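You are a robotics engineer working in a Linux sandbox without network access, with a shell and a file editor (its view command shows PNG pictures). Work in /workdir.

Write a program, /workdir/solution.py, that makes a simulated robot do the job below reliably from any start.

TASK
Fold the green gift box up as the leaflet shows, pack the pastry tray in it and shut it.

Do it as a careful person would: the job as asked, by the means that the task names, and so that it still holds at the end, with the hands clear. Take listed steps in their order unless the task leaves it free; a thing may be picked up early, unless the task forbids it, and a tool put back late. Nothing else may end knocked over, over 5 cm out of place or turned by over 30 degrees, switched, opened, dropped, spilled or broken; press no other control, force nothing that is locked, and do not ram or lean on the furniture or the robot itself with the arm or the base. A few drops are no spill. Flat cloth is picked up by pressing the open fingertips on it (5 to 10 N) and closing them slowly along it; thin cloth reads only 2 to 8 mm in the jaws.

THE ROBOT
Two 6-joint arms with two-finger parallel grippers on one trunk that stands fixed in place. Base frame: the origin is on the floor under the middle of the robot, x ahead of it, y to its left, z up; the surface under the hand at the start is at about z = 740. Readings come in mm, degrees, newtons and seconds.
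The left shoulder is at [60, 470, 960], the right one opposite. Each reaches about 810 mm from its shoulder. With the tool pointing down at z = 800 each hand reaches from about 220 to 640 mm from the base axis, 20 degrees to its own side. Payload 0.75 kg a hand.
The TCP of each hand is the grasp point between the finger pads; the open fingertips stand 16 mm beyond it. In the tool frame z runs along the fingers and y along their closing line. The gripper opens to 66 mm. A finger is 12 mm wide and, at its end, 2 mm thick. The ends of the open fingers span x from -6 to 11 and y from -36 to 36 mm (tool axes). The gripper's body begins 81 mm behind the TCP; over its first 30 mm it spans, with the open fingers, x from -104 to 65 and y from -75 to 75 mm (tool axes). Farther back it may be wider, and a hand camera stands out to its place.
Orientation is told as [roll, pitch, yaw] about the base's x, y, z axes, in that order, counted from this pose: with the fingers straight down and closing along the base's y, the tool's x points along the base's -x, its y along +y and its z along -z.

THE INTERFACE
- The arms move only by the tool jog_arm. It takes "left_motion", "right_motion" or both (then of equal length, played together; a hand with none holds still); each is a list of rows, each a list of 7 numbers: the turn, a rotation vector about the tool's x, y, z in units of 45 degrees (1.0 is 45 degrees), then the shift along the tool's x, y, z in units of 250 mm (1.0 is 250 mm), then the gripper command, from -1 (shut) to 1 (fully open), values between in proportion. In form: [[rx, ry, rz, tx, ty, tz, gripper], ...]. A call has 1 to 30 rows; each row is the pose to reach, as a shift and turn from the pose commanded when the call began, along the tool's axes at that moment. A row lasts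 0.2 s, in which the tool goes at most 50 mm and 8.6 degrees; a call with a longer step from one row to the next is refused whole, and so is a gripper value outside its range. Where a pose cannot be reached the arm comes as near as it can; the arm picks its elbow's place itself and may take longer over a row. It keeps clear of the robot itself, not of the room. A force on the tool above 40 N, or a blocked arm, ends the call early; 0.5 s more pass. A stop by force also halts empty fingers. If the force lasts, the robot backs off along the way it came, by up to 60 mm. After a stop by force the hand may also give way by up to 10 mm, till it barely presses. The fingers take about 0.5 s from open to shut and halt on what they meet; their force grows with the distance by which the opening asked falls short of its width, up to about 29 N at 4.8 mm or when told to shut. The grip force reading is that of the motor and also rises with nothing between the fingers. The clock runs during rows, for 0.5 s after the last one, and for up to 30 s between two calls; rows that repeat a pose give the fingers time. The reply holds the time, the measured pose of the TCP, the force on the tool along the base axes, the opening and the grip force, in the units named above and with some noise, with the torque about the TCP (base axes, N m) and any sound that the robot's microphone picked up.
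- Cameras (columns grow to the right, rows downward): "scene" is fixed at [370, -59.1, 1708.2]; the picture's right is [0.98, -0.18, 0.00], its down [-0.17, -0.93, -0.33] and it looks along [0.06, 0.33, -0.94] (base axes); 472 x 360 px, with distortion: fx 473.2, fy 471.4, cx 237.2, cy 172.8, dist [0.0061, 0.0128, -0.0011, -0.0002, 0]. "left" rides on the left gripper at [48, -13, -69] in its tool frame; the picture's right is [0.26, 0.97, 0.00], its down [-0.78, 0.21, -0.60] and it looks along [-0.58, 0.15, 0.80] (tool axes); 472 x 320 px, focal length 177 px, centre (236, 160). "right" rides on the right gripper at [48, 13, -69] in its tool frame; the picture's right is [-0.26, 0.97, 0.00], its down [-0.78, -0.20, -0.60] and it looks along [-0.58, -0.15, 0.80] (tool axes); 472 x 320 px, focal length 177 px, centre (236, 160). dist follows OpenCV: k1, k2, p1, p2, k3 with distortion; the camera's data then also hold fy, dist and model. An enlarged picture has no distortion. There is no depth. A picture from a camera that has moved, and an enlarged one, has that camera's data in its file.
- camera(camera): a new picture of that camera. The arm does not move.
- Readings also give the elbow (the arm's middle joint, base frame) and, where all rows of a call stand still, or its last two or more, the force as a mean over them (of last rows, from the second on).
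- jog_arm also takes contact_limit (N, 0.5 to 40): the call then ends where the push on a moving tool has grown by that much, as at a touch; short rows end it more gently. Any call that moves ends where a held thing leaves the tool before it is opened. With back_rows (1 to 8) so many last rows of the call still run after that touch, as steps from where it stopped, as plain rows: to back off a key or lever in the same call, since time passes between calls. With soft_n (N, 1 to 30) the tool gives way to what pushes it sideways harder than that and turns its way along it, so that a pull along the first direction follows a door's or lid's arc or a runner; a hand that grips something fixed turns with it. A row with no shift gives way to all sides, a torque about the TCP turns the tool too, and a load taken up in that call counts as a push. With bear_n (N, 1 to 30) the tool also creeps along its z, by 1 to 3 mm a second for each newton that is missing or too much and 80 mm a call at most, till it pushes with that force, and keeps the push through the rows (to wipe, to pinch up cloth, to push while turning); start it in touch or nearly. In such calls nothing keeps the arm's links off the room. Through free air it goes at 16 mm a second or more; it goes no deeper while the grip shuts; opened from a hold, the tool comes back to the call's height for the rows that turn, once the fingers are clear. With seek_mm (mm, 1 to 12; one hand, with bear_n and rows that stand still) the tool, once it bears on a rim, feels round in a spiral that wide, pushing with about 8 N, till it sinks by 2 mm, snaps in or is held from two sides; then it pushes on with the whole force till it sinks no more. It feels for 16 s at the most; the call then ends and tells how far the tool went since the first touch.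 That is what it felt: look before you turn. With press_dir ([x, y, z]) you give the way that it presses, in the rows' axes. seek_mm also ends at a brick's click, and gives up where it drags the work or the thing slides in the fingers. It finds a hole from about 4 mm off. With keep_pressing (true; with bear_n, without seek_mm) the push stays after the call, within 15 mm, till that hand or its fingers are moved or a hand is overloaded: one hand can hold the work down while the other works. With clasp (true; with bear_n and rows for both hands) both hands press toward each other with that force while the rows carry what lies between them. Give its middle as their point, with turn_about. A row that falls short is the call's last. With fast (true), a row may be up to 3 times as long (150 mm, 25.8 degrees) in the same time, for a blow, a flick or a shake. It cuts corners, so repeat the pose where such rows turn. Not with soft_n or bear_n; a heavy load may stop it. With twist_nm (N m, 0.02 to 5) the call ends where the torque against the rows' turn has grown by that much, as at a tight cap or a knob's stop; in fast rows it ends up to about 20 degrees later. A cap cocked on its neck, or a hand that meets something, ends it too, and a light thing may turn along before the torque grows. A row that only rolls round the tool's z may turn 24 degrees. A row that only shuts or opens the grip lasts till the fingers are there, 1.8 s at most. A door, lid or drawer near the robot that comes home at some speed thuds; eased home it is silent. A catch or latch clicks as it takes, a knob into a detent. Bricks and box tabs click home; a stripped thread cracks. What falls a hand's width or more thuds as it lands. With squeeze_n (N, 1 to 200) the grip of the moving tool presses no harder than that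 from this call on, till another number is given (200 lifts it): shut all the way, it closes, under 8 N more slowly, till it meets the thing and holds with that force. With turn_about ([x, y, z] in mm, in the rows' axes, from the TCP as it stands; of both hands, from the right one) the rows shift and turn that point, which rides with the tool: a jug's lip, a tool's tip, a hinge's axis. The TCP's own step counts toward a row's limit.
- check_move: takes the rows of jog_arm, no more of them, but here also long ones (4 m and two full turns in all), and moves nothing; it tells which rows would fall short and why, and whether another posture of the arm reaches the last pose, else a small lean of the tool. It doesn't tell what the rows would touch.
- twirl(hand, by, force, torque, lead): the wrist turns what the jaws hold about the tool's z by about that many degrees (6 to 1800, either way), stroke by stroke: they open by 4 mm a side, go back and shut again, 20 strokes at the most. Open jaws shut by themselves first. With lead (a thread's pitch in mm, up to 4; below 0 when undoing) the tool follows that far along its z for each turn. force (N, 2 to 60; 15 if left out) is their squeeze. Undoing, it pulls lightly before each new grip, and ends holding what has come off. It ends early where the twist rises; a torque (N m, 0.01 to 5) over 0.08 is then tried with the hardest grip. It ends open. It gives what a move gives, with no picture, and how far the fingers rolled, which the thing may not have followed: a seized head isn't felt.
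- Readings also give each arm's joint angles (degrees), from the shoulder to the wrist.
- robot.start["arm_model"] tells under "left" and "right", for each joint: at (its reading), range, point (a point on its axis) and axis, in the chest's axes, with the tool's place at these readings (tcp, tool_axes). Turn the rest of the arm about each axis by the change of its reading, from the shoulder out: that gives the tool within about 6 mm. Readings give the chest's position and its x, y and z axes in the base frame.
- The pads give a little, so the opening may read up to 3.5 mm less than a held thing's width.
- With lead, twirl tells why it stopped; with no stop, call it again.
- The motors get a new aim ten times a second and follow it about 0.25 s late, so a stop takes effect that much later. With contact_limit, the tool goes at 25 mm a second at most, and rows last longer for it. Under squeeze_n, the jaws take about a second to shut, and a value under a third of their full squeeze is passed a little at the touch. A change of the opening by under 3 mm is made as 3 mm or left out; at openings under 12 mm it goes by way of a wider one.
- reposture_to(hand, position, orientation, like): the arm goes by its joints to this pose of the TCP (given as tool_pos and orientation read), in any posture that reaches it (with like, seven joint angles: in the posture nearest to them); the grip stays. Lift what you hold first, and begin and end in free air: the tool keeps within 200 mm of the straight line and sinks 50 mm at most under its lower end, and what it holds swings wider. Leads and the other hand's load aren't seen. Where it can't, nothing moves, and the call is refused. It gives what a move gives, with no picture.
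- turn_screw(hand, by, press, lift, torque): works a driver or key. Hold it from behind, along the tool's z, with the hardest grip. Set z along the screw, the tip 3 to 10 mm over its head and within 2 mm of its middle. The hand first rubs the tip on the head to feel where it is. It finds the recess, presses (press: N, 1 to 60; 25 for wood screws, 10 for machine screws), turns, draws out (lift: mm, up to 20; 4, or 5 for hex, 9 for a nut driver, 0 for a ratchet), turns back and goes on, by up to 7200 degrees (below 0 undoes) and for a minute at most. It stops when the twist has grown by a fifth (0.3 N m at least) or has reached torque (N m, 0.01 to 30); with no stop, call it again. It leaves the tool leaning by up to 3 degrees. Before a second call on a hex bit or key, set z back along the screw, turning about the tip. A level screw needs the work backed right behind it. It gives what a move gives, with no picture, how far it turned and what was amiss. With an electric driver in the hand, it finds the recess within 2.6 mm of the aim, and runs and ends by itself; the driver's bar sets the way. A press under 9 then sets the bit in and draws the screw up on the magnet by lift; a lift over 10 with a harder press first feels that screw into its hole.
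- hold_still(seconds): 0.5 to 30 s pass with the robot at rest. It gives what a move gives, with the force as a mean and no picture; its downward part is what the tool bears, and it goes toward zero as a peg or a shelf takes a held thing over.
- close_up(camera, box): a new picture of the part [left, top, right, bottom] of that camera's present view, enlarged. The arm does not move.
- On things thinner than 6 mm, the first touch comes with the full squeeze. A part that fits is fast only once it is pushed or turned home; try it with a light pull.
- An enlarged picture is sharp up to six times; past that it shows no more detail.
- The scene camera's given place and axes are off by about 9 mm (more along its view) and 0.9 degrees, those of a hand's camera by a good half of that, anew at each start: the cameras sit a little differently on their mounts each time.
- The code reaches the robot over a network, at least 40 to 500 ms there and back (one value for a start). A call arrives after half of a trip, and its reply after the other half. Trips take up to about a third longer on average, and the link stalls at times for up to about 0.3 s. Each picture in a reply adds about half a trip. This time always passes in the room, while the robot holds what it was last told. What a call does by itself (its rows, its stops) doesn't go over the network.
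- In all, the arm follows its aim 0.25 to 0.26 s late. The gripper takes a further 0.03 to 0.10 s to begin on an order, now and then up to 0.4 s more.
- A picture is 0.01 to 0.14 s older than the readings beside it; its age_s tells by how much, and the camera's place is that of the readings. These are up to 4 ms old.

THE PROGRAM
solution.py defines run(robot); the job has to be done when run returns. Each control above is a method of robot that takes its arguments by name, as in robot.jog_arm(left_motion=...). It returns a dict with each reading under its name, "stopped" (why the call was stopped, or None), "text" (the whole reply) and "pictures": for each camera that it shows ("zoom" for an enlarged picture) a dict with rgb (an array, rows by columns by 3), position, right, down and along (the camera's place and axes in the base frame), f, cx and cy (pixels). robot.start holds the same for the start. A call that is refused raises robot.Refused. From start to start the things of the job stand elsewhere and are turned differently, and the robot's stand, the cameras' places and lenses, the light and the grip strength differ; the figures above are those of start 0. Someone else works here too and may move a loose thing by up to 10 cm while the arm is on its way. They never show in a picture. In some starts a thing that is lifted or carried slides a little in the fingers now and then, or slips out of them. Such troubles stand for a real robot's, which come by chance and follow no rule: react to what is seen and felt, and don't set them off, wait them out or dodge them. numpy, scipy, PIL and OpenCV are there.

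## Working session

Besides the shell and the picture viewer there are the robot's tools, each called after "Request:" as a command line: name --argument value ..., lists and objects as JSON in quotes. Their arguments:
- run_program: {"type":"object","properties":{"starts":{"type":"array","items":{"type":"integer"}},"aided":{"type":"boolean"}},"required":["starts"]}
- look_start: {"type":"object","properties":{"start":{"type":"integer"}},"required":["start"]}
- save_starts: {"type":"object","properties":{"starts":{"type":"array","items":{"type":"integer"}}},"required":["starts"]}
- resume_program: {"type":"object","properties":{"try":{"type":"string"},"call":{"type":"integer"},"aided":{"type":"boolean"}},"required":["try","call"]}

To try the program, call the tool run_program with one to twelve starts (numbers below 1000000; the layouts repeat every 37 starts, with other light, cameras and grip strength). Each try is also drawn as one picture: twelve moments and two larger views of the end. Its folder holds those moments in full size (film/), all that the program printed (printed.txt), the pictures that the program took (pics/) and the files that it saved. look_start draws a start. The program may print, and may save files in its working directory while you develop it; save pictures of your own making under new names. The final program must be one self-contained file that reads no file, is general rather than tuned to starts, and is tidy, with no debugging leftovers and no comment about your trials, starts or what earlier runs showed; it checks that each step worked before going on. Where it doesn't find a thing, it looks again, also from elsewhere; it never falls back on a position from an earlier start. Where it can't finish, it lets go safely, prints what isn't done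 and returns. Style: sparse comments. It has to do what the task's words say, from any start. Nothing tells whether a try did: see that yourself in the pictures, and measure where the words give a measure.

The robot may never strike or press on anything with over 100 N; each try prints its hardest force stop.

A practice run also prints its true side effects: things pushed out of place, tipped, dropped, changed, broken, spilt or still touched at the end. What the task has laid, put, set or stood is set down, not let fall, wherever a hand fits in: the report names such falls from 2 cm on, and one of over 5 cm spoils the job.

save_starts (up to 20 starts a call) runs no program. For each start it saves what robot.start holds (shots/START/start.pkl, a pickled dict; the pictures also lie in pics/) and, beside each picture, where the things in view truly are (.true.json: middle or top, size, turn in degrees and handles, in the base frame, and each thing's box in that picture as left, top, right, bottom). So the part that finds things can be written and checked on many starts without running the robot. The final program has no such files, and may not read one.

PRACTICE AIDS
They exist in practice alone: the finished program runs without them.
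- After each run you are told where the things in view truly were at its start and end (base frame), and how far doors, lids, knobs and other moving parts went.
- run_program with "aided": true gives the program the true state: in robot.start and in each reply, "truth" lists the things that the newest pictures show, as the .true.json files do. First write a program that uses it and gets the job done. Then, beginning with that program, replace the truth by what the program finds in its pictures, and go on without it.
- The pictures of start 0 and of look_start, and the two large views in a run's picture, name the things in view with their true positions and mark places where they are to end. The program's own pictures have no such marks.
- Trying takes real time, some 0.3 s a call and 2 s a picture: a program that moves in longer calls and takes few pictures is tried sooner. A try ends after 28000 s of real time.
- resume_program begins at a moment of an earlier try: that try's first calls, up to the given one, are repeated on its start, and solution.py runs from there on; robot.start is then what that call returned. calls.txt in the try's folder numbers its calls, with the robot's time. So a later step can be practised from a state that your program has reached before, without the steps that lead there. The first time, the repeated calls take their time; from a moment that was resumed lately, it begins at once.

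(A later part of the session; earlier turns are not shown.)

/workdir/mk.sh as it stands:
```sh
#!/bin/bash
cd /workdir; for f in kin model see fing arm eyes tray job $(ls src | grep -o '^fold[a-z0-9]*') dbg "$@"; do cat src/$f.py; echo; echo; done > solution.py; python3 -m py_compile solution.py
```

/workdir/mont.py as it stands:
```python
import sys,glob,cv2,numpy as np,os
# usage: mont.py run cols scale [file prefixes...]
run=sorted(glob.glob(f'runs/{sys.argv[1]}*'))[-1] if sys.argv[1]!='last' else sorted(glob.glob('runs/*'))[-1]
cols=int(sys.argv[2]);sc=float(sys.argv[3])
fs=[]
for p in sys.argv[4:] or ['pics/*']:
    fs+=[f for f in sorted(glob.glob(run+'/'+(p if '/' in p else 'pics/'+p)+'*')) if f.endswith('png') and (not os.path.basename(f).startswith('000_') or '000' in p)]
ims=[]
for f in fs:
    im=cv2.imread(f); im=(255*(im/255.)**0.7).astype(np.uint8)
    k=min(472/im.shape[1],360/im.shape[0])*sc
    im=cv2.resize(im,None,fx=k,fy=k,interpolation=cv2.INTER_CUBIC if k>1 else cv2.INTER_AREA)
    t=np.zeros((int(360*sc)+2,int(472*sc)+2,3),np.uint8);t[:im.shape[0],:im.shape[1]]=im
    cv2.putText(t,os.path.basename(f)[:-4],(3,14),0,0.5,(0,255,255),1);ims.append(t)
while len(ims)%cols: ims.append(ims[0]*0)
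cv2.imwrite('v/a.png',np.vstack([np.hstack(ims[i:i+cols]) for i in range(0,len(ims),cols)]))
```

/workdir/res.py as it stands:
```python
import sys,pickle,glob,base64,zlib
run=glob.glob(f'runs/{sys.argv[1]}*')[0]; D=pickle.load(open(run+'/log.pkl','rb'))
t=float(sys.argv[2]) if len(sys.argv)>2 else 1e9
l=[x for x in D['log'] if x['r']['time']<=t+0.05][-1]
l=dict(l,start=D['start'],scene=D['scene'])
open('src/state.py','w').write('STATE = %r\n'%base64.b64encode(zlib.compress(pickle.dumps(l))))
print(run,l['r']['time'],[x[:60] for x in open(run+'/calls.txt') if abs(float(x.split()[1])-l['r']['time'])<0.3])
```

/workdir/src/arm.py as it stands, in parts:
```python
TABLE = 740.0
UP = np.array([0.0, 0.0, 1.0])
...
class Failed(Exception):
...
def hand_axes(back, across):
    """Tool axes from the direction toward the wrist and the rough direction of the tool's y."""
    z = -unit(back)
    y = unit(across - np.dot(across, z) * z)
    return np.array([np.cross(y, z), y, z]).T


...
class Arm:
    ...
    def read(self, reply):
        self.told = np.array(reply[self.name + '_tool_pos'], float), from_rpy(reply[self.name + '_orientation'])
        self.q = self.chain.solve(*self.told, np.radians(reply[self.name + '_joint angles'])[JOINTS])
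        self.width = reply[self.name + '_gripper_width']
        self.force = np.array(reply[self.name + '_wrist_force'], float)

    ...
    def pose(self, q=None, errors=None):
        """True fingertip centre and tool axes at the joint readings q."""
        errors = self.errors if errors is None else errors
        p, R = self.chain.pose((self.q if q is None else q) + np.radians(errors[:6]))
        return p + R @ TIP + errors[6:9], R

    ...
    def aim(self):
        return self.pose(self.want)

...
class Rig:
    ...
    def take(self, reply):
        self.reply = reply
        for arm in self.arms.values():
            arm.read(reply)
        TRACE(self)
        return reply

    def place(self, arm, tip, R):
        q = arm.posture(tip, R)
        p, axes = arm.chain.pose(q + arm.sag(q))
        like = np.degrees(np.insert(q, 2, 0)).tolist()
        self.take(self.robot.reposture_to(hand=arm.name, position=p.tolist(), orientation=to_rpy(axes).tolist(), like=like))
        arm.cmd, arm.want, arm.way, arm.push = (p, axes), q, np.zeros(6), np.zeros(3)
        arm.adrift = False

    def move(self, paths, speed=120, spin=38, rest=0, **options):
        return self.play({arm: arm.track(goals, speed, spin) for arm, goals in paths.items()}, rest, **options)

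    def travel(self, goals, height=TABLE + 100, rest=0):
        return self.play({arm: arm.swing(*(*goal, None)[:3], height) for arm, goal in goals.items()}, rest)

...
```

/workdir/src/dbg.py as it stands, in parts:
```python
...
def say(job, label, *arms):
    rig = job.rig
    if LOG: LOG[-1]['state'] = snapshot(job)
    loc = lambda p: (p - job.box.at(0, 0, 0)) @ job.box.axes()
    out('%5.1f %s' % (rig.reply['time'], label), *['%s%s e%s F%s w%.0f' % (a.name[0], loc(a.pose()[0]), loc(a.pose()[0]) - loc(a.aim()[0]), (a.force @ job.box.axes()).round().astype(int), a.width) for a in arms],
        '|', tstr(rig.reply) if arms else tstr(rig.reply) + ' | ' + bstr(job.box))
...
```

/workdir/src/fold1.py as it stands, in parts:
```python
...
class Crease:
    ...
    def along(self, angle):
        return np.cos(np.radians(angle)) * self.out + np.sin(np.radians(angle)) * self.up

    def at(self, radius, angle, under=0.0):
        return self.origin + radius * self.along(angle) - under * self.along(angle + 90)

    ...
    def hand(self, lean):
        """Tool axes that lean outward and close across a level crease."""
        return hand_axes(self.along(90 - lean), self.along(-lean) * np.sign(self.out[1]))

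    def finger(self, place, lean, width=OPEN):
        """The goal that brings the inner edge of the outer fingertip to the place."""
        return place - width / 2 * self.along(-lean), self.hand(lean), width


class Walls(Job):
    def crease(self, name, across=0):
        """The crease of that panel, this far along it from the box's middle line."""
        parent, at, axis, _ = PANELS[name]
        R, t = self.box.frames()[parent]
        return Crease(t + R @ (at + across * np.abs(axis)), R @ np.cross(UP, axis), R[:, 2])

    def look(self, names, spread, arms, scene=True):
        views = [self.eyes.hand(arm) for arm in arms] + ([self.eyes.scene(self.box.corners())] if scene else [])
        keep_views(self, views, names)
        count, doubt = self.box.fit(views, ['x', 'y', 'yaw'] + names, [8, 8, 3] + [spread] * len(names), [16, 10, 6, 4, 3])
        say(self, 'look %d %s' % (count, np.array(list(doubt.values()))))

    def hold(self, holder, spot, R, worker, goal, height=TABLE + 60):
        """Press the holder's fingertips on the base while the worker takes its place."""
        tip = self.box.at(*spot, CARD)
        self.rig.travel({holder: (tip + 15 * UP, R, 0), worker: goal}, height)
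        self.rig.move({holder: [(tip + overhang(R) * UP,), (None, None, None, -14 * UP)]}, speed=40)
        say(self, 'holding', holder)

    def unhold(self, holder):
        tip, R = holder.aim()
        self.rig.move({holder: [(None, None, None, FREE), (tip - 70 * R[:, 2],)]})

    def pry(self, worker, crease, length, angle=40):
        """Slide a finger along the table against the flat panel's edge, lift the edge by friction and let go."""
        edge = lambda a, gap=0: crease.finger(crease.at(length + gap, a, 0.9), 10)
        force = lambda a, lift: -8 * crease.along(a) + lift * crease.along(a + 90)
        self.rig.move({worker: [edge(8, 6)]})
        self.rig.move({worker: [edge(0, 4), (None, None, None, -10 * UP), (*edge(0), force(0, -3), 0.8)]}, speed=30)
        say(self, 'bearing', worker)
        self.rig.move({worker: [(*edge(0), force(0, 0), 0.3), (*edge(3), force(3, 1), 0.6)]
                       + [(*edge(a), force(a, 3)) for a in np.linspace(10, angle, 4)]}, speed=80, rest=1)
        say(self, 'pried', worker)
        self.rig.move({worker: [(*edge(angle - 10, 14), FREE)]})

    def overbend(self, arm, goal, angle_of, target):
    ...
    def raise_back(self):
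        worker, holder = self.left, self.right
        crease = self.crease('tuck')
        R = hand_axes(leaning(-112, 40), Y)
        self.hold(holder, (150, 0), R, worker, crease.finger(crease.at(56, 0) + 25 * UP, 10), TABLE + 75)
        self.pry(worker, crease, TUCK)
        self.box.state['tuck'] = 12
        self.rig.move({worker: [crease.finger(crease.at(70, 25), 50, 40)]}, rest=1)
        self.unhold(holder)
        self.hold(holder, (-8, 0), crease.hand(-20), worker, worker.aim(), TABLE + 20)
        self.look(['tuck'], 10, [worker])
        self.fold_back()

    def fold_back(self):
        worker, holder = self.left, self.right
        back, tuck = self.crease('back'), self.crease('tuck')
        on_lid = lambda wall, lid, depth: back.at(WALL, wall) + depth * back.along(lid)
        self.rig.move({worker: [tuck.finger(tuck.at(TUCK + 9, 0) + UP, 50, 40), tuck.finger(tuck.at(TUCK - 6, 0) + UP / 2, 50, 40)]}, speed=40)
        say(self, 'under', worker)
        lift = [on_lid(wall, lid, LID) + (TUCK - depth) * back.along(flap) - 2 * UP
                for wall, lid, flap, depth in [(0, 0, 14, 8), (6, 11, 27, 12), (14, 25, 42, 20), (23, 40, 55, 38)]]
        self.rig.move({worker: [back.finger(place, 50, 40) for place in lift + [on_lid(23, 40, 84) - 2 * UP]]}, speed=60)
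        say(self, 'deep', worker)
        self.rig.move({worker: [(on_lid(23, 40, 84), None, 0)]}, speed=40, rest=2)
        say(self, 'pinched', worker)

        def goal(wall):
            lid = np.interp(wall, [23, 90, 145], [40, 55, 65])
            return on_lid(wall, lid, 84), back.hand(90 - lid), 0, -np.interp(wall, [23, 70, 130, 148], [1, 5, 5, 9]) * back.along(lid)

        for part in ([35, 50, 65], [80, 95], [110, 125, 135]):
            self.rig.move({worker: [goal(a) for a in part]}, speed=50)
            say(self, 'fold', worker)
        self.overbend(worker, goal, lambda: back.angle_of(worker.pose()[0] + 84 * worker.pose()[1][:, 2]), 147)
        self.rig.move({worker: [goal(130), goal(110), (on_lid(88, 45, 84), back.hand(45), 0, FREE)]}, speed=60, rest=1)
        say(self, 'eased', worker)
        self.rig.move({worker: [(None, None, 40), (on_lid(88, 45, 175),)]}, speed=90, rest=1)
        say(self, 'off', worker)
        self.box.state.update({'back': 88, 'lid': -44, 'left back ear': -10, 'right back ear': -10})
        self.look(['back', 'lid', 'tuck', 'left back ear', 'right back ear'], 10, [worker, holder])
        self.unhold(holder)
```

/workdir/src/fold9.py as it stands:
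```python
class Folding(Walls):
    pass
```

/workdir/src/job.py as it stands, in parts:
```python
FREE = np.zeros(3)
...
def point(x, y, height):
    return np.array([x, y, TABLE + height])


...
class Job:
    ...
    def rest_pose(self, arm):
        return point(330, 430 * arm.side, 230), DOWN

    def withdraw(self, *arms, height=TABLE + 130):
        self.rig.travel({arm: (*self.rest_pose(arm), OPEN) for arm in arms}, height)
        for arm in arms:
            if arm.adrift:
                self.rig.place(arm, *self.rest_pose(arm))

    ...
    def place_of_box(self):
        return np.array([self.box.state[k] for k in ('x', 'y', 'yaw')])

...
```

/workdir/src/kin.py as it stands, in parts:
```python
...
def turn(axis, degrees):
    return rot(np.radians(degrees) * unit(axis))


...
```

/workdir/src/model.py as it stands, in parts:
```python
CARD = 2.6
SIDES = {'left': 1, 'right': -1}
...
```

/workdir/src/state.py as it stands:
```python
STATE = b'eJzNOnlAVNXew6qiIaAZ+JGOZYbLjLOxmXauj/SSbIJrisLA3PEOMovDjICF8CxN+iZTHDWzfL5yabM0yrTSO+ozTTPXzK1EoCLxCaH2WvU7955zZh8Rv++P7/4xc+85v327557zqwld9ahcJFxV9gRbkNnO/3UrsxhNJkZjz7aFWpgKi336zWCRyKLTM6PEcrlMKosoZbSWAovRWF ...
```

Request:
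resume_program --try "runs/027_start3" --call 71 --aided true

```text
start 3: the program ran to its end; ended at 154 s after 26 calls; force stops 0; side effects: none; picture: runs/029_start3/film.png
truly, at the start (base frame, mm): green gift box middle [316.0, 35.0, 741.0], turned -95.0 degrees; pastry tray middle [406.0, -260.0, 754.0], turned -105.0 degrees; green gift box inside top [320.0, 35.0, 743.0], turned -95.0 degrees; green gift box left outer wall middle [326.0, 151.0, 741.0], turned to -0.0 degrees (shut 90.0, open 0.0); green gift box left back ear middle [403.0, 136.0, 741.0], turned to 0.0 degrees (shut 90.0, open 0.0); green gift box left wall top middle [329.0, 182.0, 741.0], turned to -0.0 degrees (shut 90.0, open 0.0); green gift box back wall middle [395.0, 29.0, 741.0], turned to -0.0 degrees (shut 90.0, open 0.0); green gift box left front ear middle [248.0, 149.0, 741.0], turned to -0.0 degrees (shut 90.0, open 0.0); green gift box left inner wall middle [331.0, 212.0, 741.0], turned to -0.0 degrees (shut 90.0, open 0.0); green gift box front wall middle [238.0, 42.0, 741.0], turned to 0.0 degrees (shut 90.0, open 0.0); green gift box left lid wing middle [481.0, 118.0, 741.0], turned to 0.0 degrees (shut 90.0, open 0.0); green gift box lid middle [472.0, 22.0, 741.0], turned to -0.0 degrees (shut 90.0, open 0.0); green gift box right outer wall middle [306.0, -80.0, 741.0], turned to -0.0 degrees (shut 90.0, open 0.0); green gift box right back ear middle [384.0, -78.0, 741.0], turned to 0.0 degrees (shut 90.0, open 0.0); green gift box right front ear middle [230.0, -65.0, 741.0], turned to -0.0 degrees (shut 90.0, open 0.0); green gift box right wall top middle [303.0, -111.0, 741.0], turned to -0.0 degrees (shut 90.0, open 0.0)
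truly, at the end (base frame, mm): green gift box middle [361.0, 10.0, 742.0], turned -2.0 degrees; pastry tray middle [486.0, -326.0, 754.0], turned -90.0 degrees; green gift box inside top [361.0, 14.0, 743.0], turned -2.0 degrees; green gift box front wall middle [359.0, -43.0, 769.0], turned to 85.6 degrees (shut 90.0, open 0.0); green gift box right front ear middle [466.0, -51.0, 767.0], turned to -12.0 degrees (shut 90.0, open 0.0); green gift box left front ear middle [252.0, -45.0, 767.0], turned to -12.0 degrees (shut 90.0, open 0.0); green gift box back wall middle [363.0, 89.0, 742.0], turned to 0.1 degrees (shut 90.0, open 0.0); green gift box right outer wall middle [477.0, 7.0, 742.0], turned to 0.0 degrees (shut 90.0, open 0.0); green gift box left outer wall middle [245.0, 14.0, 742.0], turned to 0.0 degrees (shut 90.0, open 0.0); green gift box right wall top middle [507.0, 6.0, 742.0], turned to -0.1 degrees (shut 90.0, open 0.0); green gift box left wall top middle [214.0, 15.0, 742.0], turned to 0.0 degrees (shut 90.0, open 0.0); green gift box right back ear middle [470.0, 85.0, 742.0], turned to 0.4 degrees (shut 90.0, open 0.0); green gift box left back ear middle [256.0, 91.0, 742.0], turned to 0.3 degrees (shut 90.0, open 0.0); green gift box lid middle [365.0, 167.0, 742.0], turned to -0.1 degrees (shut 90.0, open 0.0); green gift box tuck flap middle [367.0, 240.0, 743.0], turned to 2.6 degrees (shut 90.0, open 0.0); green gift box right inner wall middle [537.0, 5.0, 742.0], turned to 0.1 degrees (shut 90.0, open 0.0)
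truly, parts that move: green gift box left outer wall turns from 90 (shut) to 0 (open) degrees: -0 at the start, -0 to -0 on the way, 0 at the end; green gift box left back ear turns from 90 (shut) to 0 (open) degrees: 0 at the start, 0 to 0.4 on the way, 0.3 at the end; green gift box left wall top turns from 90 (shut) to 0 (open) degrees: -0 at the start, -0 to -0 on the way, 0 at the end; green gift box back wall turns from 90 (shut) to 0 (open) degrees: -0 at the start, -0 to 0.1 on the way, 0.1 at the end; green gift box left front ear turns from 90 (shut) to 0 (open) degrees: -0 at the start, -12.1 to -0 on the way, -12 at the end; green gift box left inner wall turns from 90 (shut) to 0 (open) degrees: -0 at the start, -0 to -0 on the way, 0 at the end; green gift box front wall turns from 90 (shut) to 0 (open) degrees: 0 at the start, 0 to 85.7 on the way, 85.6 at the end; green gift box left lid wing turns from 90 (shut) to 0 (open) degrees: 0 at the start, 0 to 0.2 on the way, 0.2 at the end
```

```bash
cd /workdir && ./lg
```

```text
== runs/029_start3
114.7 holding r[150.1   2.8   4.8] e[ 0.1  2.8 -0.5] F[ 5 -3 12] w0 | box 361,12,742 y89 t0 F=86
117.9 bearing l[218.8   0.    5.9] e[-3.6  0.  -0.3] F[11  7  3] w66 | box 361,11,742 y89 t0 F=86
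120.0 pried l[200.4   2.6  36.8] e[-11.2   2.6  -0.9] F[ 3  0 -8] w66 | box 360,10,742 y89 t0 F=86
128.7 holding r[-9.9  0.8  2.4] e[-1.9  0.8 -0.9] F[ 1  0 13] w0 | box 360,11,741 y89 t0 RFe=-12 LFe=-12 F=86
128.7 look 365 [0.3 0.2 0.1 0.6] | box 360,11,741 y89 t0 RFe=-12 LFe=-12 F=86 | est 355.8,7.4 y88.4 F=86 LFe=-13 RFe=-10
130.8 under l[241.8  -3.4  17.2] e[ 5.8 -3.4  0.1] F[6 6 5] w40 | box 360,11,741 y89 t0 RFe=-12 LFe=-12 F=86
133.7 deep l[154.9  -0.4  90.8] e[ 1.2 -0.4  0.7] F[4 6 3] w40 | box 360,10,741 y88 t0 RFe=-12 LFe=-12 F=86 tuck=3
135.3 pinched l[166.4   2.1  76.1] e[-0.1  2.1 -0.7] F[-1  1  2] w0 | box 360,10,741 y88 t0 RFe=-12 LFe=-12 F=86 tuck=3
137.1 fold l[126.1   4.1 112.2] e[-3.3  4.1 -2.8] F[ 1  0 -5] w0 | box 360,10,741 y88 t0 RFe=-12 LFe=-12 F=86 tuck=3
138.5 fold l[ 91.1   5.2 122.1] e[-2.7  5.2 -3.6] F[5 6 0] w0 | box 360,10,741 y88 t0 RFe=-12 LFe=-12 F=86
140.1 fold l[ 48.8   6.2 110.5] e[-1.7  6.2 -4.6] F[8 7 1] w0 | box 360,10,741 y88 t0 RFe=-12 LFe=-12 F=86
141.8 over 147 156 l[38.3  8.5 99.3] e[-2.5  8.5 -8.1] F[8 6 1] w0 | box 360,10,741 y88 t0 RFe=-12 LFe=-12 F=86
146.6 held 156 l[37.5  8.5 99.5] e[-3.4  8.5 -7.9] F[6 4 1] w0 | box 360,10,741 y88 t0 RFe=-12 LFe=-12 F=86
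148.7 eased l[112.8   0.5 114.8] e[-0.   0.5 -0.9] F[-5 -6 -3] w0 | box 360,10,741 y88 t0 RFe=-12 LFe=-12 F=86
151.1 off l[177.3   0.3 179.8] e[ 0.1  0.3 -0.2] F[-4 -8 -3] w40 | box 360,10,741 y88 t0 RFe=-12 LFe=-12 F=86
151.1 look 222 [0.5 0.2 0.1 2.3 4.6 7.5 3.7 2.5] | box 360,10,741 y88 t0 RFe=-12 LFe=-12 F=86 | est 356.0,6.6 y88.2 F=86 B=87 lid=-42 LFe=-13 LBe=-16 RFe=-10 RBe=-9
```

```bash
cd /workdir && python3 - <<'E'
s=open('src/fold1.py').read()
s=s.replace("""        say(self, 'bearing', worker)
""","""        say(self, 'bearing', worker)
        length -= 1 + 1.3 * np.clip((worker.aim()[0] - worker.pose()[0]) @ crease.out, -3, 6)
""")
s=s.replace("""        self.rig.move({worker: [(*edge(0), force(0, 0), 0.3), (*edge(3)""","""        self.rig.move({worker: [(*edge(0), force(0, -3), 0.3), (*edge(0), force(0, 0), 0.3), (*edge(3)""")
s=s.replace("""(*edge(angle - 10, 14), FREE)]})
""","""(*edge(angle - 10, 18), FREE)]})
""")
s=s.replace("""        self.look(['tuck'], 10, [worker])
""","""        self.look(['tuck'], 10, [worker])
        if self.box.state['tuck'] < 6:
            raise Failed('tuck')
""")
open('src/fold1.py','w').write(s)
E
./mk.sh state e
```

```text
(no output)
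```

Request:
resume_program --try "runs/027_start3" --call 71 --aided true

```text
start 3: the program ran to its end; ended at 156 s after 27 calls; force stops 0; side effects: none; picture: runs/030_start3/film.png
truly, at the start (base frame, mm): green gift box middle [316.0, 35.0, 741.0], turned -95.0 degrees; pastry tray middle [406.0, -260.0, 754.0], turned -105.0 degrees; green gift box inside top [320.0, 35.0, 743.0], turned -95.0 degrees; green gift box left outer wall middle [326.0, 151.0, 741.0], turned to -0.0 degrees (shut 90.0, open 0.0); green gift box left back ear middle [403.0, 136.0, 741.0], turned to 0.0 degrees (shut 90.0, open 0.0); green gift box left wall top middle [329.0, 182.0, 741.0], turned to -0.0 degrees (shut 90.0, open 0.0); green gift box back wall middle [395.0, 29.0, 741.0], turned to -0.0 degrees (shut 90.0, open 0.0); green gift box left front ear middle [248.0, 149.0, 741.0], turned to -0.0 degrees (shut 90.0, open 0.0); green gift box left inner wall middle [331.0, 212.0, 741.0], turned to -0.0 degrees (shut 90.0, open 0.0); green gift box front wall middle [238.0, 42.0, 741.0], turned to 0.0 degrees (shut 90.0, open 0.0); green gift box left lid wing middle [481.0, 118.0, 741.0], turned to 0.0 degrees (shut 90.0, open 0.0); green gift box lid middle [472.0, 22.0, 741.0], turned to -0.0 degrees (shut 90.0, open 0.0); green gift box right outer wall middle [306.0, -80.0, 741.0], turned to -0.0 degrees (shut 90.0, open 0.0); green gift box right back ear middle [384.0, -78.0, 741.0], turned to 0.0 degrees (shut 90.0, open 0.0); green gift box right front ear middle [230.0, -65.0, 741.0], turned to -0.0 degrees (shut 90.0, open 0.0); green gift box right wall top middle [303.0, -111.0, 741.0], turned to -0.0 degrees (shut 90.0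, open 0.0)
truly, at the end (base frame, mm): green gift box middle [360.0, 10.0, 741.0], turned -1.0 degrees; pastry tray middle [486.0, -326.0, 754.0], turned -90.0 degrees; green gift box inside top [360.0, 14.0, 743.0], turned -1.0 degrees; green gift box front wall middle [359.0, -44.0, 769.0], turned to 85.6 degrees (shut 90.0, open 0.0); green gift box tuck flap middle [364.0, 160.0, 881.0], turned to 7.6 degrees (shut 90.0, open 0.0); green gift box back wall middle [362.0, 66.0, 769.0], turned to 79.7 degrees (shut 90.0, open 0.0); green gift box right front ear middle [466.0, -51.0, 767.0], turned to -12.0 degrees (shut 90.0, open 0.0); green gift box left front ear middle [252.0, -46.0, 767.0], turned to -12.0 degrees (shut 90.0, open 0.0); green gift box lid middle [363.0, 108.0, 829.0], turned to -37.3 degrees (shut 90.0, open 0.0); green gift box right outer wall middle [476.0, 7.0, 742.0], turned to 0.0 degrees (shut 90.0, open 0.0); green gift box left outer wall middle [244.0, 13.0, 742.0], turned to 0.0 degrees (shut 90.0, open 0.0); green gift box right back ear middle [469.0, 67.0, 766.0], turned to -10.1 degrees (shut 90.0, open 0.0); green gift box left back ear middle [255.0, 72.0, 766.0], turned to -10.1 degrees (shut 90.0, open 0.0); green gift box right lid wing middle [460.0, 106.0, 830.0], turned to 0.4 degrees (shut 90.0, open 0.0); green gift box left lid wing middle [266.0, 111.0, 830.0], turned to 0.2 degrees (shut 90.0, open 0.0); green gift box right wall top middle [507.0, 6.0, 742.0], turned to -0.1 degrees (shut 90.0, open 0.0)
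truly, parts that move: green gift box left outer wall turns from 90 (shut) to 0 (open) degrees: -0 at the start, -0 to -0 on the way, 0 at the end; green gift box left back ear turns from 90 (shut) to 0 (open) degrees: 0 at the start, -25.3 to 0.4 on the way, -10.1 at the end; green gift box left wall top turns from 90 (shut) to 0 (open) degrees: -0 at the start, -0 to -0 on the way, 0 at the end; green gift box back wall turns from 90 (shut) to 0 (open) degrees: -0 at the start, -0 to 145.5 on the way, 79.7 at the end; green gift box left front ear turns from 90 (shut) to 0 (open) degrees: -0 at the start, -12.1 to -0 on the way, -12 at the end; green gift box left inner wall turns from 90 (shut) to 0 (open) degrees: -0 at the start, -0 to -0 on the way, 0 at the end; green gift box front wall turns from 90 (shut) to 0 (open) degrees: 0 at the start, 0 to 85.7 on the way, 85.6 at the end; green gift box left lid wing turns from 90 (shut) to 0 (open) degrees: 0 at the start, 0 to 0.2 on the way, 0.2 at the end
```

```bash
cd /workdir && ./lg
```

```text
== runs/030_start3
114.6 holding r[149.7   3.1   4.7] e[-0.3  3.1 -0.6] F[ 3 -2 12] w0 | box 361,11,742 y89 t0 F=86
117.8 bearing l[219.4   0.3   5.9] e[-3.   0.3 -0.3] F[11  6  5] w66 | box 361,11,742 y89 t0 F=86
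120.1 pried l[211.9  -0.8  30.7] e[ 4.1 -0.8 -3.8] F[13  1 -6] w66 | box 360,10,742 y89 t0 F=86 tuck=31
129.0 holding r[-9.7  1.3  2.4] e[-1.7  1.3 -0.8] F[ 1  1 13] w0 | box 360,11,741 y88 t0 RFe=-12 LFe=-12 F=86 tuck=10
129.0 look 358 [0.3 0.2 0.1 2.5] | box 360,11,741 y88 t0 RFe=-12 LFe=-12 F=86 tuck=10 | est 355.7,7.9 y88.4 F=86 tuck=16 LFe=-13 RFe=-10
131.3 under l[236.5  -2.2  17.8] e[ 0.5 -2.2  0.7] F[2 6 2] w40 | box 360,11,741 y88 t0 RFe=-12 LFe=-12 F=86 tuck=10
134.2 deep l[158.4  -2.4  88.9] e[ 4.8 -2.4 -1.2] F[6 5 3] w40 | box 360,11,741 y89 t0 RFe=-12 LFe=-12 F=86 B=25 lid=11 tuck=12
135.8 pinched l[165.3  -1.6  77.3] e[-1.2 -1.6  0.5] F[-4 -2  1] w2 | box 360,11,741 y89 t0 RFe=-12 LFe=-12 F=86 B=27 lid=11 tuck=8
137.6 fold l[136.   -0.8 109.7] e[ 6.6 -0.8 -5.2] F[ 9  3 -2] w2 | box 360,11,741 y89 t0 RFe=-12 LFe=-12 F=86 B=51 lid=1 tuck=5
139.0 fold l[ 96.6  -1.8 128.5] e[ 2.8 -1.8  2.9] F[14  9 11] w2 | box 360,10,741 y89 t0 RFe=-12 LFe=-12 F=86 B=83 lid=-22 tuck=1
140.5 fold l[ 49.8  -1.6 117.3] e[-0.7 -1.6  2.2] F[9 4 6] w2 | box 360,10,741 y89 t0 RFe=-12 LFe=-12 F=86 B=131 lid=-67 tuck=6
142.3 over 147 145 l[ 39.9  -1.6 110.2] e[-1.  -1.6  2.9] F[10  4 10] w2 | box 360,10,741 y89 t0 RFe=-12 RBe=-16 LFe=-12 LBe=-16 F=86 B=142 lid=-76 tuck=6
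143.7 over 149 147 l[ 38.7  -1.6 108.6] e[-1.3 -1.6  2.7] F[10  5 10] w2 | box 360,10,741 y89 t0 RFe=-12 RBe=-22 LFe=-12 LBe=-22 F=86 B=144 lid=-79 tuck=6
148.2 held 148 l[ 38.1  -1.4 107.9] e[-1.8 -1.4  2. ] F[ 9  3 10] w2 | box 360,10,741 y89 t0 RFe=-12 RBe=-25 LFe=-12 LBe=-25 F=86 B=146 lid=-80 tuck=6
150.4 eased l[114.4  -2.  115.5] e[ 1.6 -2.  -0.2] F[-4 -5 -2] w2 | box 360,10,741 y89 t0 RFe=-12 RBe=-10 LFe=-12 LBe=-10 F=86 B=82 lid=-37 tuck=7
153.0 off l[177.1   0.5 179.2] e[-0.1  0.5 -0.8] F[-4 -8 -2] w40 | box 360,10,741 y89 t0 RFe=-12 RBe=-10 LFe=-12 LBe=-10 F=86 B=80 lid=-37 tuck=8
153.0 look 388 [0.3 0.2 0.1 0.5 1.2 1.7 1.3 1.2] | box 360,10,741 y89 t0 RFe=-12 RBe=-10 LFe=-12 LBe=-10 F=86 B=80 lid=-37 tuck=8 | est 355.8,6.4 y88.5 F=86 B=80 lid=-39 tuck=9 LFe=-13 LBe=-10 RFe=-10 RBe=-11
```

```bash
cd /workdir
ls runs/030_start3/film runs/030_start3/pics | head -40; python3 mont.py last 3 1 'pics/*' ; python3 res.py 030
```

```text
runs/030_start3/film:
00_108s.png
01_115s.png
02_115s.png
03_121s.png
04_129s.png
05_129s.png
06_136s.png
07_136s.png
08_144s.png
09_153s.png
10_153s.png
11_156s.png

runs/030_start3/pics:
109_left.json
109_left.png
110_zoom.json
110_zoom.png
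125_left.json
125_left.png
126_right.json
126_right.png
127_zoom.json
127_zoom.png
runs/030_start3 155.5 ['98 155.5 s jog_arm\n']
```

View /workdir/runs/030_start3/film.png

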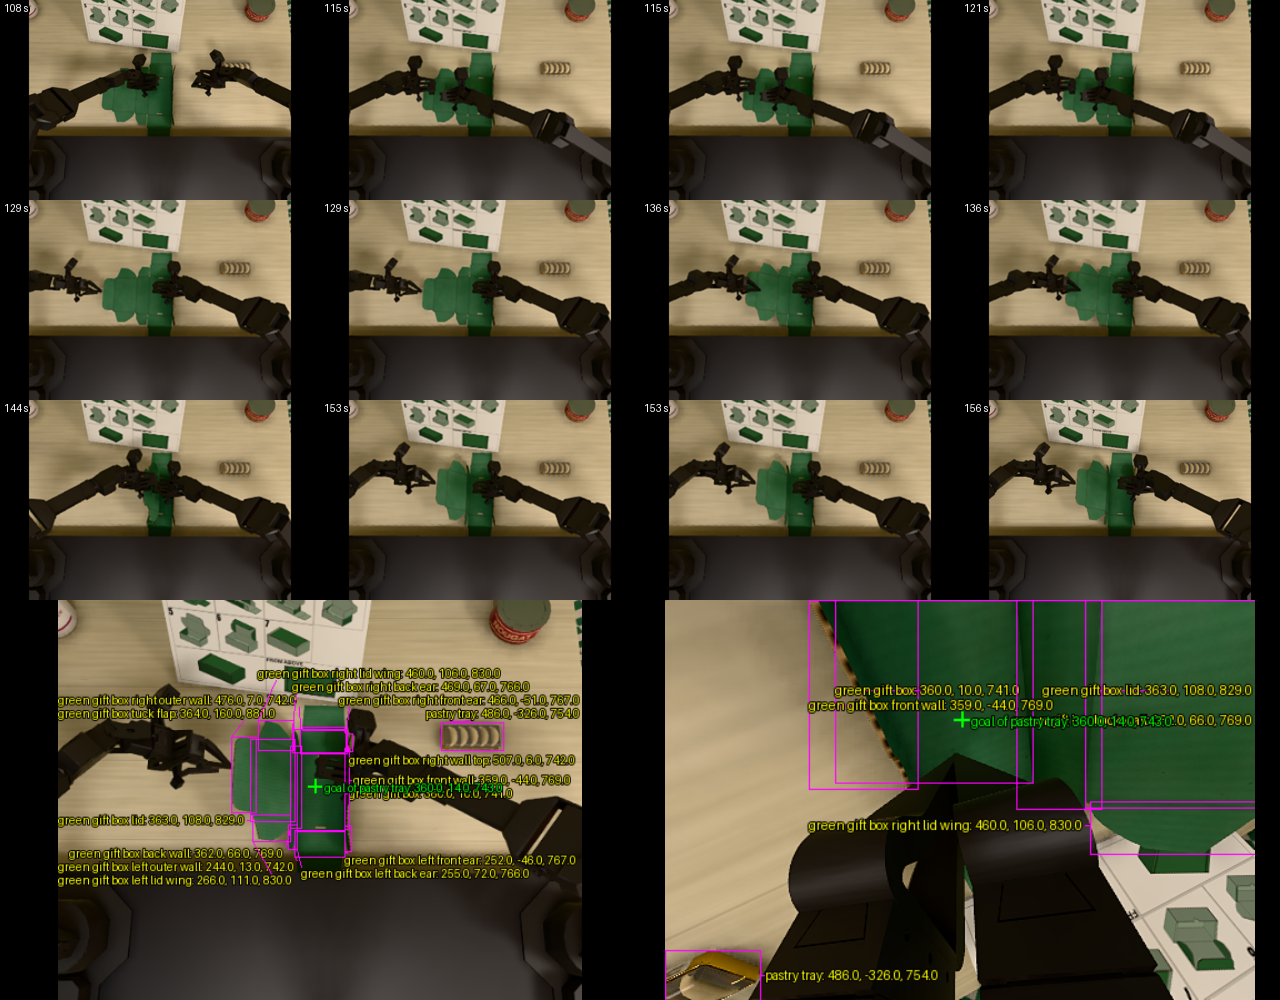

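```bash
cd /workdir && cat > src/fold2.py <<'E'
class Sides(Walls):
    def turn_box(self, goal):
        """Take the box by its front wall and slide it round."""
        arm = self.right

        def grip(place):
            axes = turn(UP, place[2])
            return point(*place[:2], 0) + axes @ [-53, 45, 32], hand_axes(UP, axes[:, 0])

        path = [grip(place) for place in np.linspace(self.place_of_box(), goal, 10)]
        self.rig.travel({arm: (path[0][0] + 45 * UP, path[0][1], 40), self.left: self.rest_pose(self.left)})
        self.rig.move({arm: [path[0], (None, None, 0)]}, speed=80, rest=2)
        say(self, 'gripped', arm)
        self.rig.move({arm: path[1:]}, speed=80, spin=30, rest=1)
        say(self, 'turned', arm)
        self.rig.move({arm: [(None, None, 40), (None, None, None, None, 0.3), (path[-1][0] + 60 * UP,)]})
        self.box.state.update(zip(('x', 'y', 'yaw'), goal))
        self.withdraw(arm)
        self.look(['front', 'back', 'lid'], 4, [arm, self.left])

    def crew(self, side):
        """The hand that works on this side of the box, and the one that holds the box."""
        return (self.right, self.left) if side == 'left' else (self.left, self.right)

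    def ear_goal(self, side, wall, angle, radius=38, height=14):
        s = SIDES[side]
        crease = self.crease(f'{side} {wall} ear', (51.5 + height) * (1 if wall == 'back' else -1))
        outward = s * self.box.axes()[:, 1]
        back = UP + 0.58 * outward + np.interp(angle, [70, 130], [0, 0.45]) * crease.up
        R = hand_axes(back, Y)
        push = crease.along(angle + 90)
        return crease.at(radius, angle, CARD / 2 + 5.1 * abs(R[:, 0] @ push) + 2 * abs(R[:, 1] @ push)), R, 0, 1.3 * push

    def fold_ears(self, side):
        worker, holder = self.crew(side)
        for wall in 'front', 'back':
            name = f'{side} {wall} ear'
            tip, R = self.ear_goal(side, wall, self.box.state[name] - 12)[:2]
            start = tip - 45 * R[:, 2], R, 0
            if wall == 'front':
                self.hold(holder, (-12, -40 * SIDES[side]), self.crease(side + ' outer').hand(-20), worker, start, TABLE + 85)
            else:
                self.rig.move({worker: [(start[0] + 45 * SIDES[side] * self.box.axes()[:, 1], R), start]})
            self.rig.move({worker: [(tip,)]}, speed=80)
            say(self, 'behind', worker)
            for part in ([0, 20, 40, 60, 80], [100, 120, 135, 148]):
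                self.rig.move({worker: [self.ear_goal(side, wall, a) for a in part]}, speed=60)
                say(self, 'swept', worker)
            self.rig.take(self.robot.hold_still(seconds=3))
            say(self, 'held', worker)
            tip, R = self.ear_goal(side, wall, 65)[:2]
            self.rig.move({worker: [self.ear_goal(side, wall, a) for a in (130, 110, 90)]
                           + [(tip, R, 0, FREE), (tip - 50 * R[:, 2],)]}, speed=80)
            self.box.state[name] = 85
            say(self, 'left', worker)
        self.look(['front', 'back', 'lid', f'{side} front ear', f'{side} back ear'], 8, [worker, holder])

    def roll_side(self, side):
        worker, holder = self.crew(side)
        top = self.crease(side + ' top', -18)
        top.origin += 3.4 * top.out
        self.rig.travel({worker: top.finger(top.at(63, 0) + 25 * UP, 10)}, TABLE + 60)
        self.pry(worker, top, 56.1, 55, 1)
        self.box.state[side + ' top'] = 8
        outer = self.crease(side + ' outer')
        self.rig.move({worker: [(outer.at(135, 0) + 25 * UP, outer.hand(50), 0)]}, rest=1)
        self.look([side + ' top'], 5, [worker])
        outer = self.crease(side + ' outer')

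        def goal(wall, fold, radius, lean=None, width=None):
            inner = outer.at(55.1, wall) + 6.8 * outer.along(wall + fold / 2) + radius * outer.along(wall + fold)
            inner -= CARD / 2 * outer.along(wall + fold + 90)
            if lean is None:
                gap = outer.at(55.1 - radius, wall, CARD / 2) - inner
                lean, width = -np.degrees(np.arctan2(gap @ UP, gap @ outer.out)), np.linalg.norm(gap)
            return inner + (width / 2 + 2 * (fold < 80)) * outer.along(-lean), outer.hand(lean), width

        self.rig.move({worker: [(outer.at(124, 0) + UP,), (outer.at(107, 0) + UP / 2,)]}, speed=40)
        say(self, 'under', worker)
        for part in ([(0, 18, 45, 50, 0), (12, 25, 38, 50, 0), (30, 35, 33, 52, 25)], [(50, 50, 34, 55, 48), (65, 70, 35, 55, 58)],
                     [(80, 90, 35, 52, 58)], [(90, 110, 35)], [(90, 135, 35)], [(90, 155, 35)]):
            self.rig.move({worker: [goal(*g) for g in part]}, speed=60)
            say(self, 'roll %s' % (part[-1],), worker)
        self.unhold(holder, 30)
        self.rig.move({worker: [goal(90, 170, 35), goal(90, 180, 35), (None, None, 0)]}, speed=40, rest=3)
        say(self, 'pinched', worker)
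        self.rig.move({worker: [(None, None, 30), (None, None, None, None, 0.4)]})
        say(self, 'opened', worker)
        self.rig.move({worker: [(worker.aim()[0] + 70 * UP,)]})
        self.box.state.update({side + ' outer': 90, side + ' top': 90, f'{side} front ear': 90, f'{side} back ear': 90})
        self.withdraw(worker, holder)
        self.look(['front', 'back', 'lid', side + ' outer', side + ' top'], 8, [worker, holder])
E
sed -i 's/class Folding(Walls)/class Folding(Sides)/' src/fold9.py
python3 - <<'E'
s=open('src/fold1.py').read()
s=s.replace("def pry(self, worker, crease, length, angle=40):","def pry(self, worker, crease, length, angle=40, heft=3):")
s=s.replace("force(3, 1), 0.6)]","force(3, heft / 3), 0.6)]").replace("force(a, 3)) for a","force(a, heft)) for a")
s=s.replace("""    def unhold(self, holder):
        tip, R = holder.aim()
        self.rig.move({holder: [(None, None, None, FREE), (tip - 70 * R[:, 2],)]})""","""    def unhold(self, holder, aside=0):
        tip, R = holder.aim()
        tip = tip - 70 * R[:, 2]
        self.rig.move({holder: [(None, None, None, FREE), (tip,), (tip + aside * holder.side * Y,)]})""")
s=s.replace("worker.pose()[1][:, 2]), 147)","worker.pose()[1][:, 2]), 152)").replace("on_lid(88, 45, 84)","on_lid(90, 45, 84)").replace("on_lid(88, 45, 175)","on_lid(90, 45, 175)")
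open('src/fold1.py','w').write(s)
E
cat > src/e.py <<'E'
def script(job):
    job.turn_box([job.middle, 0, 180])
    job.fold_ears('right')
    job.unhold(job.right)
    job.fold_ears('left')
E
./mk.sh state e; python3 - <<'E'
import pickle,base64,zlib
exec(open('src/state.py').read())
st=pickle.loads(zlib.decompress(base64.b64decode(STATE))); print(st['state']['job'], st['start']['arm_model']['right']['joints'][-1] if 'joints' in st['start']['arm_model']['right'] else st['start']['arm_model']['right'].keys())
E
```

```text
{'tray': array([ 480., -330.,   90.]), 'middle': np.float64(352.9582184184218), 'far': np.float64(564.8385545085644)} dict_keys(['at', 'range', 'point', 'axis', 'slides', 'tcp', 'tool_axes'])
```

Request:
resume_program --try "runs/030_start3" --call 98 --aided true

```text
start 3: the program ran to its end; ended at 226 s after 41 calls; force stops 1, the hardest at 40 N; side effects: gift box is still touched; gift box right side is still touched; picture: runs/031_start3/film.png
truly, at the start (base frame, mm): green gift box middle [316.0, 35.0, 741.0], turned -95.0 degrees; pastry tray middle [406.0, -260.0, 754.0], turned -105.0 degrees; green gift box inside top [320.0, 35.0, 743.0], turned -95.0 degrees; green gift box left outer wall middle [326.0, 151.0, 741.0], turned to -0.0 degrees (shut 90.0, open 0.0); green gift box left back ear middle [403.0, 136.0, 741.0], turned to 0.0 degrees (shut 90.0, open 0.0); green gift box left wall top middle [329.0, 182.0, 741.0], turned to -0.0 degrees (shut 90.0, open 0.0); green gift box back wall middle [395.0, 29.0, 741.0], turned to -0.0 degrees (shut 90.0, open 0.0); green gift box left front ear middle [248.0, 149.0, 741.0], turned to -0.0 degrees (shut 90.0, open 0.0); green gift box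 left inner wall middle [331.0, 212.0, 741.0], turned to -0.0 degrees (shut 90.0, open 0.0); green gift box front wall middle [238.0, 42.0, 741.0], turned to 0.0 degrees (shut 90.0, open 0.0); green gift box left lid wing middle [481.0, 118.0, 741.0], turned to 0.0 degrees (shut 90.0, open 0.0); green gift box lid middle [472.0, 22.0, 741.0], turned to -0.0 degrees (shut 90.0, open 0.0); green gift box right outer wall middle [306.0, -80.0, 741.0], turned to -0.0 degrees (shut 90.0, open 0.0); green gift box right back ear middle [384.0, -78.0, 741.0], turned to 0.0 degrees (shut 90.0, open 0.0); green gift box right front ear middle [230.0, -65.0, 741.0], turned to -0.0 degrees (shut 90.0, open 0.0); green gift box right wall top middle [303.0, -111.0, 741.0], turned to -0.0 degrees (shut 90.0, open 0.0)
truly, at the end (base frame, mm): green gift box middle [351.0, -34.0, 741.0], turned 60.0 degrees; pastry tray middle [486.0, -326.0, 754.0], turned -90.0 degrees; green gift box inside top [347.0, -32.0, 743.0], turned 60.0 degrees; green gift box right outer wall middle [409.0, 67.0, 741.0], turned to 0.0 degrees (shut 90.0, open 0.0); green gift box left front ear middle [340.0, -135.0, 773.0], turned to 68.8 degrees (shut 90.0, open 0.0); green gift box right back ear middle [350.0, 90.0, 766.0], turned to -10.9 degrees (shut 90.0, open 0.0); green gift box right wall top middle [424.0, 93.0, 742.0], turned to 0.0 degrees (shut 90.0, open 0.0); green gift box right front ear middle [429.0, 22.0, 774.0], turned to 84.1 degrees (shut 90.0, open 0.0); green gift box left outer wall middle [292.0, -134.0, 742.0], turned to 0.0 degrees (shut 90.0, open 0.0); green gift box right inner wall middle [439.0, 119.0, 742.0], turned to 0.0 degrees (shut 90.0, open 0.0); green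 gift box back wall middle [300.0, -5.0, 768.0], turned to 75.5 degrees (shut 90.0, open 0.0); green gift box left wall top middle [277.0, -161.0, 742.0], turned to 0.0 degrees (shut 90.0, open 0.0); green gift box front wall middle [403.0, -64.0, 767.0], turned to 69.5 degrees (shut 90.0, open 0.0); green gift box right lid wing middle [308.0, 103.0, 825.0], turned to 0.4 degrees (shut 90.0, open 0.0); green gift box left back ear middle [244.0, -96.0, 766.0], turned to -9.1 degrees (shut 90.0, open 0.0); green gift box left inner wall middle [262.0, -187.0, 742.0], turned to 0.0 degrees (shut 90.0, open 0.0)
truly, parts that move: green gift box left outer wall turns from 90 (shut) to 0 (open) degrees: -0 at the start, -0 to 0.2 on the way, 0 at the end; green gift box left back ear turns from 90 (shut) to 0 (open) degrees: 0 at the start, -25.3 to 0.4 on the way, -9.1 at the end; green gift box left wall top turns from 90 (shut) to 0 (open) degrees: -0 at the start, -0 to -0 on the way, 0 at the end; green gift box back wall turns from 90 (shut) to 0 (open) degrees: -0 at the start, -0 to 145.5 on the way, 75.5 at the end; green gift box left front ear turns from 90 (shut) to 0 (open) degrees: -0 at the start, -12.1 to 139 on the way, 68.8 at the end; green gift box left inner wall turns from 90 (shut) to 0 (open) degrees: -0 at the start, -0 to -0 on the way, 0 at the end; green gift box front wall turns from 90 (shut) to 0 (open) degrees: 0 at the start, 0 to 92.7 on the way, 69.5 at the end; green gift box left lid wing turns from 90 (shut) to 0 (open) degrees: 0 at the start, 0 to 0.2 on the way, 0.1 at the end
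```

```bash
cd /workdir && ./lg
```

```text
== runs/031_start3
160.4 gripped r[-53.3  43.6  32.8] e[-0.3 -1.4  0.8] F[-2  0  3] w2 | box 360,8,741 y89 t0 RFe=-12 RBe=-10 LFe=-12 LBe=-10 F=90 B=79 lid=-38
164.4 turned r[-48.5 -53.5  36. ] e[ 1.6 -2.   4. ] F[-10   8   3] w2 | box 361,4,743 y180 t2 RFe=-12 RBe=-10 LFe=-12 LBe=-10 F=88 B=78 lid=-38
169.8 look 421 [0.2 0.2 0.1 0.4 0.5 0.8] | box 361,4,741 y180 t0 RFe=-12 RBe=-10 LFe=-12 LBe=-10 | est 356.1,0.1 y180.0 F=86 B=78 lid=-39 tuck=9 LFe=-13 LBe=-10 RFe=-10 RBe=-11
175.5 holding r[-10.3  39.8   2.3] e[ 1.7 -0.2 -1. ] F[-1  0 15] w0 | box 361,4,741 y180 t0 RFe=-12 LFe=-12 LBe=-10 F=86 B=78 lid=-38
176.7 behind l[ -75.5 -117.1   16.4] e[-2.5  0.5  2.6] F[ 7 -5  3] w0 | box 361,4,741 y180 t0 RFe=-10 RBe=-10 LFe=-12 LBe=-10 F=86 B=78 lid=-38
178.4 swept l[-15.5 -95.   18.3] e[0.3 0.5 0.5] F[-8  5 -4] w0 | box 361,4,741 y180 t0 RFe=79 RBe=-10 LFe=-12 LBe=-10 F=91 B=78
179.8 swept l[-28.8 -54.3  20.3] e[-1.3  1.5  3.3] F[ 5 -5  5] w0 | box 361,3,741 y180 t0 RFe=148 RBe=-10 LFe=-12 LBe=-10 F=78 B=78 lid=-38
183.3 held l[-29.6 -53.5  20.1] e[-2.1  2.3  3.1] F[ 3 -5  5] w0 | box 361,3,741 y180 t0 RFe=149 RBe=-10 LFe=-12 LBe=-10 F=78 B=78 lid=-38
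185.7 left l[ -18.9 -129.9   59.5] e[ 1.3  0.9 -1.2] F[-7  5 -5] w0 | box 361,3,741 y180 t0 RFe=85 RBe=-10 LFe=-12 LBe=-10 F=78 B=78
   !! stopped in row 3 (left hand): the force on the tool passed its limit at 40 N (the readings []
188.8 behind l[  76.7 -130.2   31.1] e[0. 0. 0.] F[-1  1 -3] w0 | box 363,0,741 y180 t0 Ro=1 RFe=84 RBe=-8 LFe=-12 LBe=-10 F=78 B=64
190.8 swept l[ 14.  -89.   36.5] e[-4.4  6.5 14. ] F[ 6 -5  3] w0 | box 392,-38,742 y170 t0 RFe=84 RBe=-11 LFe=-12 LBe=-10 F=78 B=62 lid=-40
192.2 swept l[ 25.  -50.5  34.8] e[-5.2  5.2 14.7] F[ 7 -7  3] w0 | box 390,-38,742 y174 t1 RFe=84 RBe=-9 LFe=-12 LBe=-9 F=78 B=58 lid=-40
195.8 held l[ 25.5 -49.7  34.8] e[-4.6  6.  14.7] F[ 6 -6  3] w0 | box 390,-38,742 y174 t0 RFe=84 RBe=-9 LFe=-12 LBe=-9 F=78 B=58 lid=-40
197.7 left l[  17.5 -127.9   74.6] e[-5.2  2.8  9.8] F[-5  6 -4] w0 | box 390,-38,741 y174 t0 RFe=84 RBe=-9 LFe=-12 LBe=-9 F=78 B=60 lid=-40
197.7 look 18 [2.6 1.8 0.8 2.6 4.1 4.8 8.  8. ] | box 390,-38,741 y174 t0 RFe=84 RBe=-9 LFe=-12 LBe=-9 F=78 B=60 lid=-40 | est 359.0,2.2 y182.0 F=89 B=75 lid=-41 tuck=9 LFe=-13 LBe=-10 RFe=85 RBe=85
204.0 holding l[-13.2 -43.2   3.5] e[-1.2 -3.2  0.2] F[0 1 7] w0 | box 389,-38,741 y174 t0 RFe=84 RBe=-9 LFe=-12 F=78 B=60 lid=-40
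205.2 behind r[-88.  108.   41.4] e[-14.3  -8.7  26.4] F[7 6 3] w0 | box 389,-38,741 y174 t0 RFe=84 RBe=-9 LFe=-12 F=78 B=60 lid=-40
207.2 swept r[-36.6  95.7  38.2] e[-21.6   0.1  22.4] F[-10   0  -3] w0 | box 361,-38,742 y157 t0 RFe=84 RBe=-9 LFe=-12 LBe=-9 F=93 B=64 lid=-41
208.6 swept r[-55.9  52.7  47.6] e[-29.2  -3.2  32. ] F[4 9 7] w0 | box 360,-36,742 y156 t0 RFe=84 RBe=-9 LFe=-12 LBe=-9 F=93 B=65 lid=-41
212.2 held r[-56.1  53.8  46.3] e[-29.5  -2.1  30.6] F[3 9 7] w0 | box 360,-36,742 y157 t0 RFe=84 RBe=-9 LFe=-12 LBe=-9 F=93 B=65 lid=-41
   !!  ["right hand out of reach, : row 1 (row 1: the arm can't take that pose from this posture; short by 21.0 mm and 2.0 degrees)"]
213.0 left r[-56.3  53.4  46.5] e[0. 0. 0.] F[3 9 6] w0 | box 361,-36,742 y157 t0 RFe=84 RBe=-9 LFe=-12 LBe=-9 F=93 B=65 lid=-41
216.7 behind r[ 84.2 115.7   7.1] e[ 9.6 -2.  -2.6] F[ 7 15 13] w0 | box 334,-29,741 y140 t0 RFe=84 RBe=-12 LFe=91 LBe=-9 F=93 B=77
218.5 swept r[31.1 84.6 22.3] e[ 11.6 -10.7  -1.9] F[6 6 3] w0 | box 350,-34,741 y150 t0 RFe=84 RBe=-11 LFe=139 LBe=-9 F=68 B=76
219.9 swept r[47.5 45.1 19.2] e[ 16.3 -10.5  -1.9] F[6 6 2] w0 | box 351,-34,741 y150 t0 RFe=84 RBe=-11 LFe=74 LBe=-9 F=70 B=76 lid=-38
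223.5 held r[47.4 44.6 19. ] e[ 16.2 -11.   -2.1] F[5 5 3] w0 | box 351,-34,741 y150 t0 RFe=84 RBe=-11 LFe=74 LBe=-9 F=70 B=76 lid=-38
225.5 left r[ 34.6 121.8  60.8] e[10.8 -8.8 -5.5] F[-5 -4 -5] w0 | box 351,-34,741 y150 t0 RFe=84 RBe=-11 LFe=69 LBe=-9 F=70 B=76
225.5 look 33 [0.9 1.1 0.3 1.4 1.9 3.2 8.  8. ] | box 351,-34,741 y150 t0 RFe=84 RBe=-11 LFe=69 LBe=-9 F=70 B=76 | est 363.7,-3.6 y182.0 F=89 B=74 lid=-42 tuck=9 LFe=85 LBe=85 RFe=85 RBe=85
```

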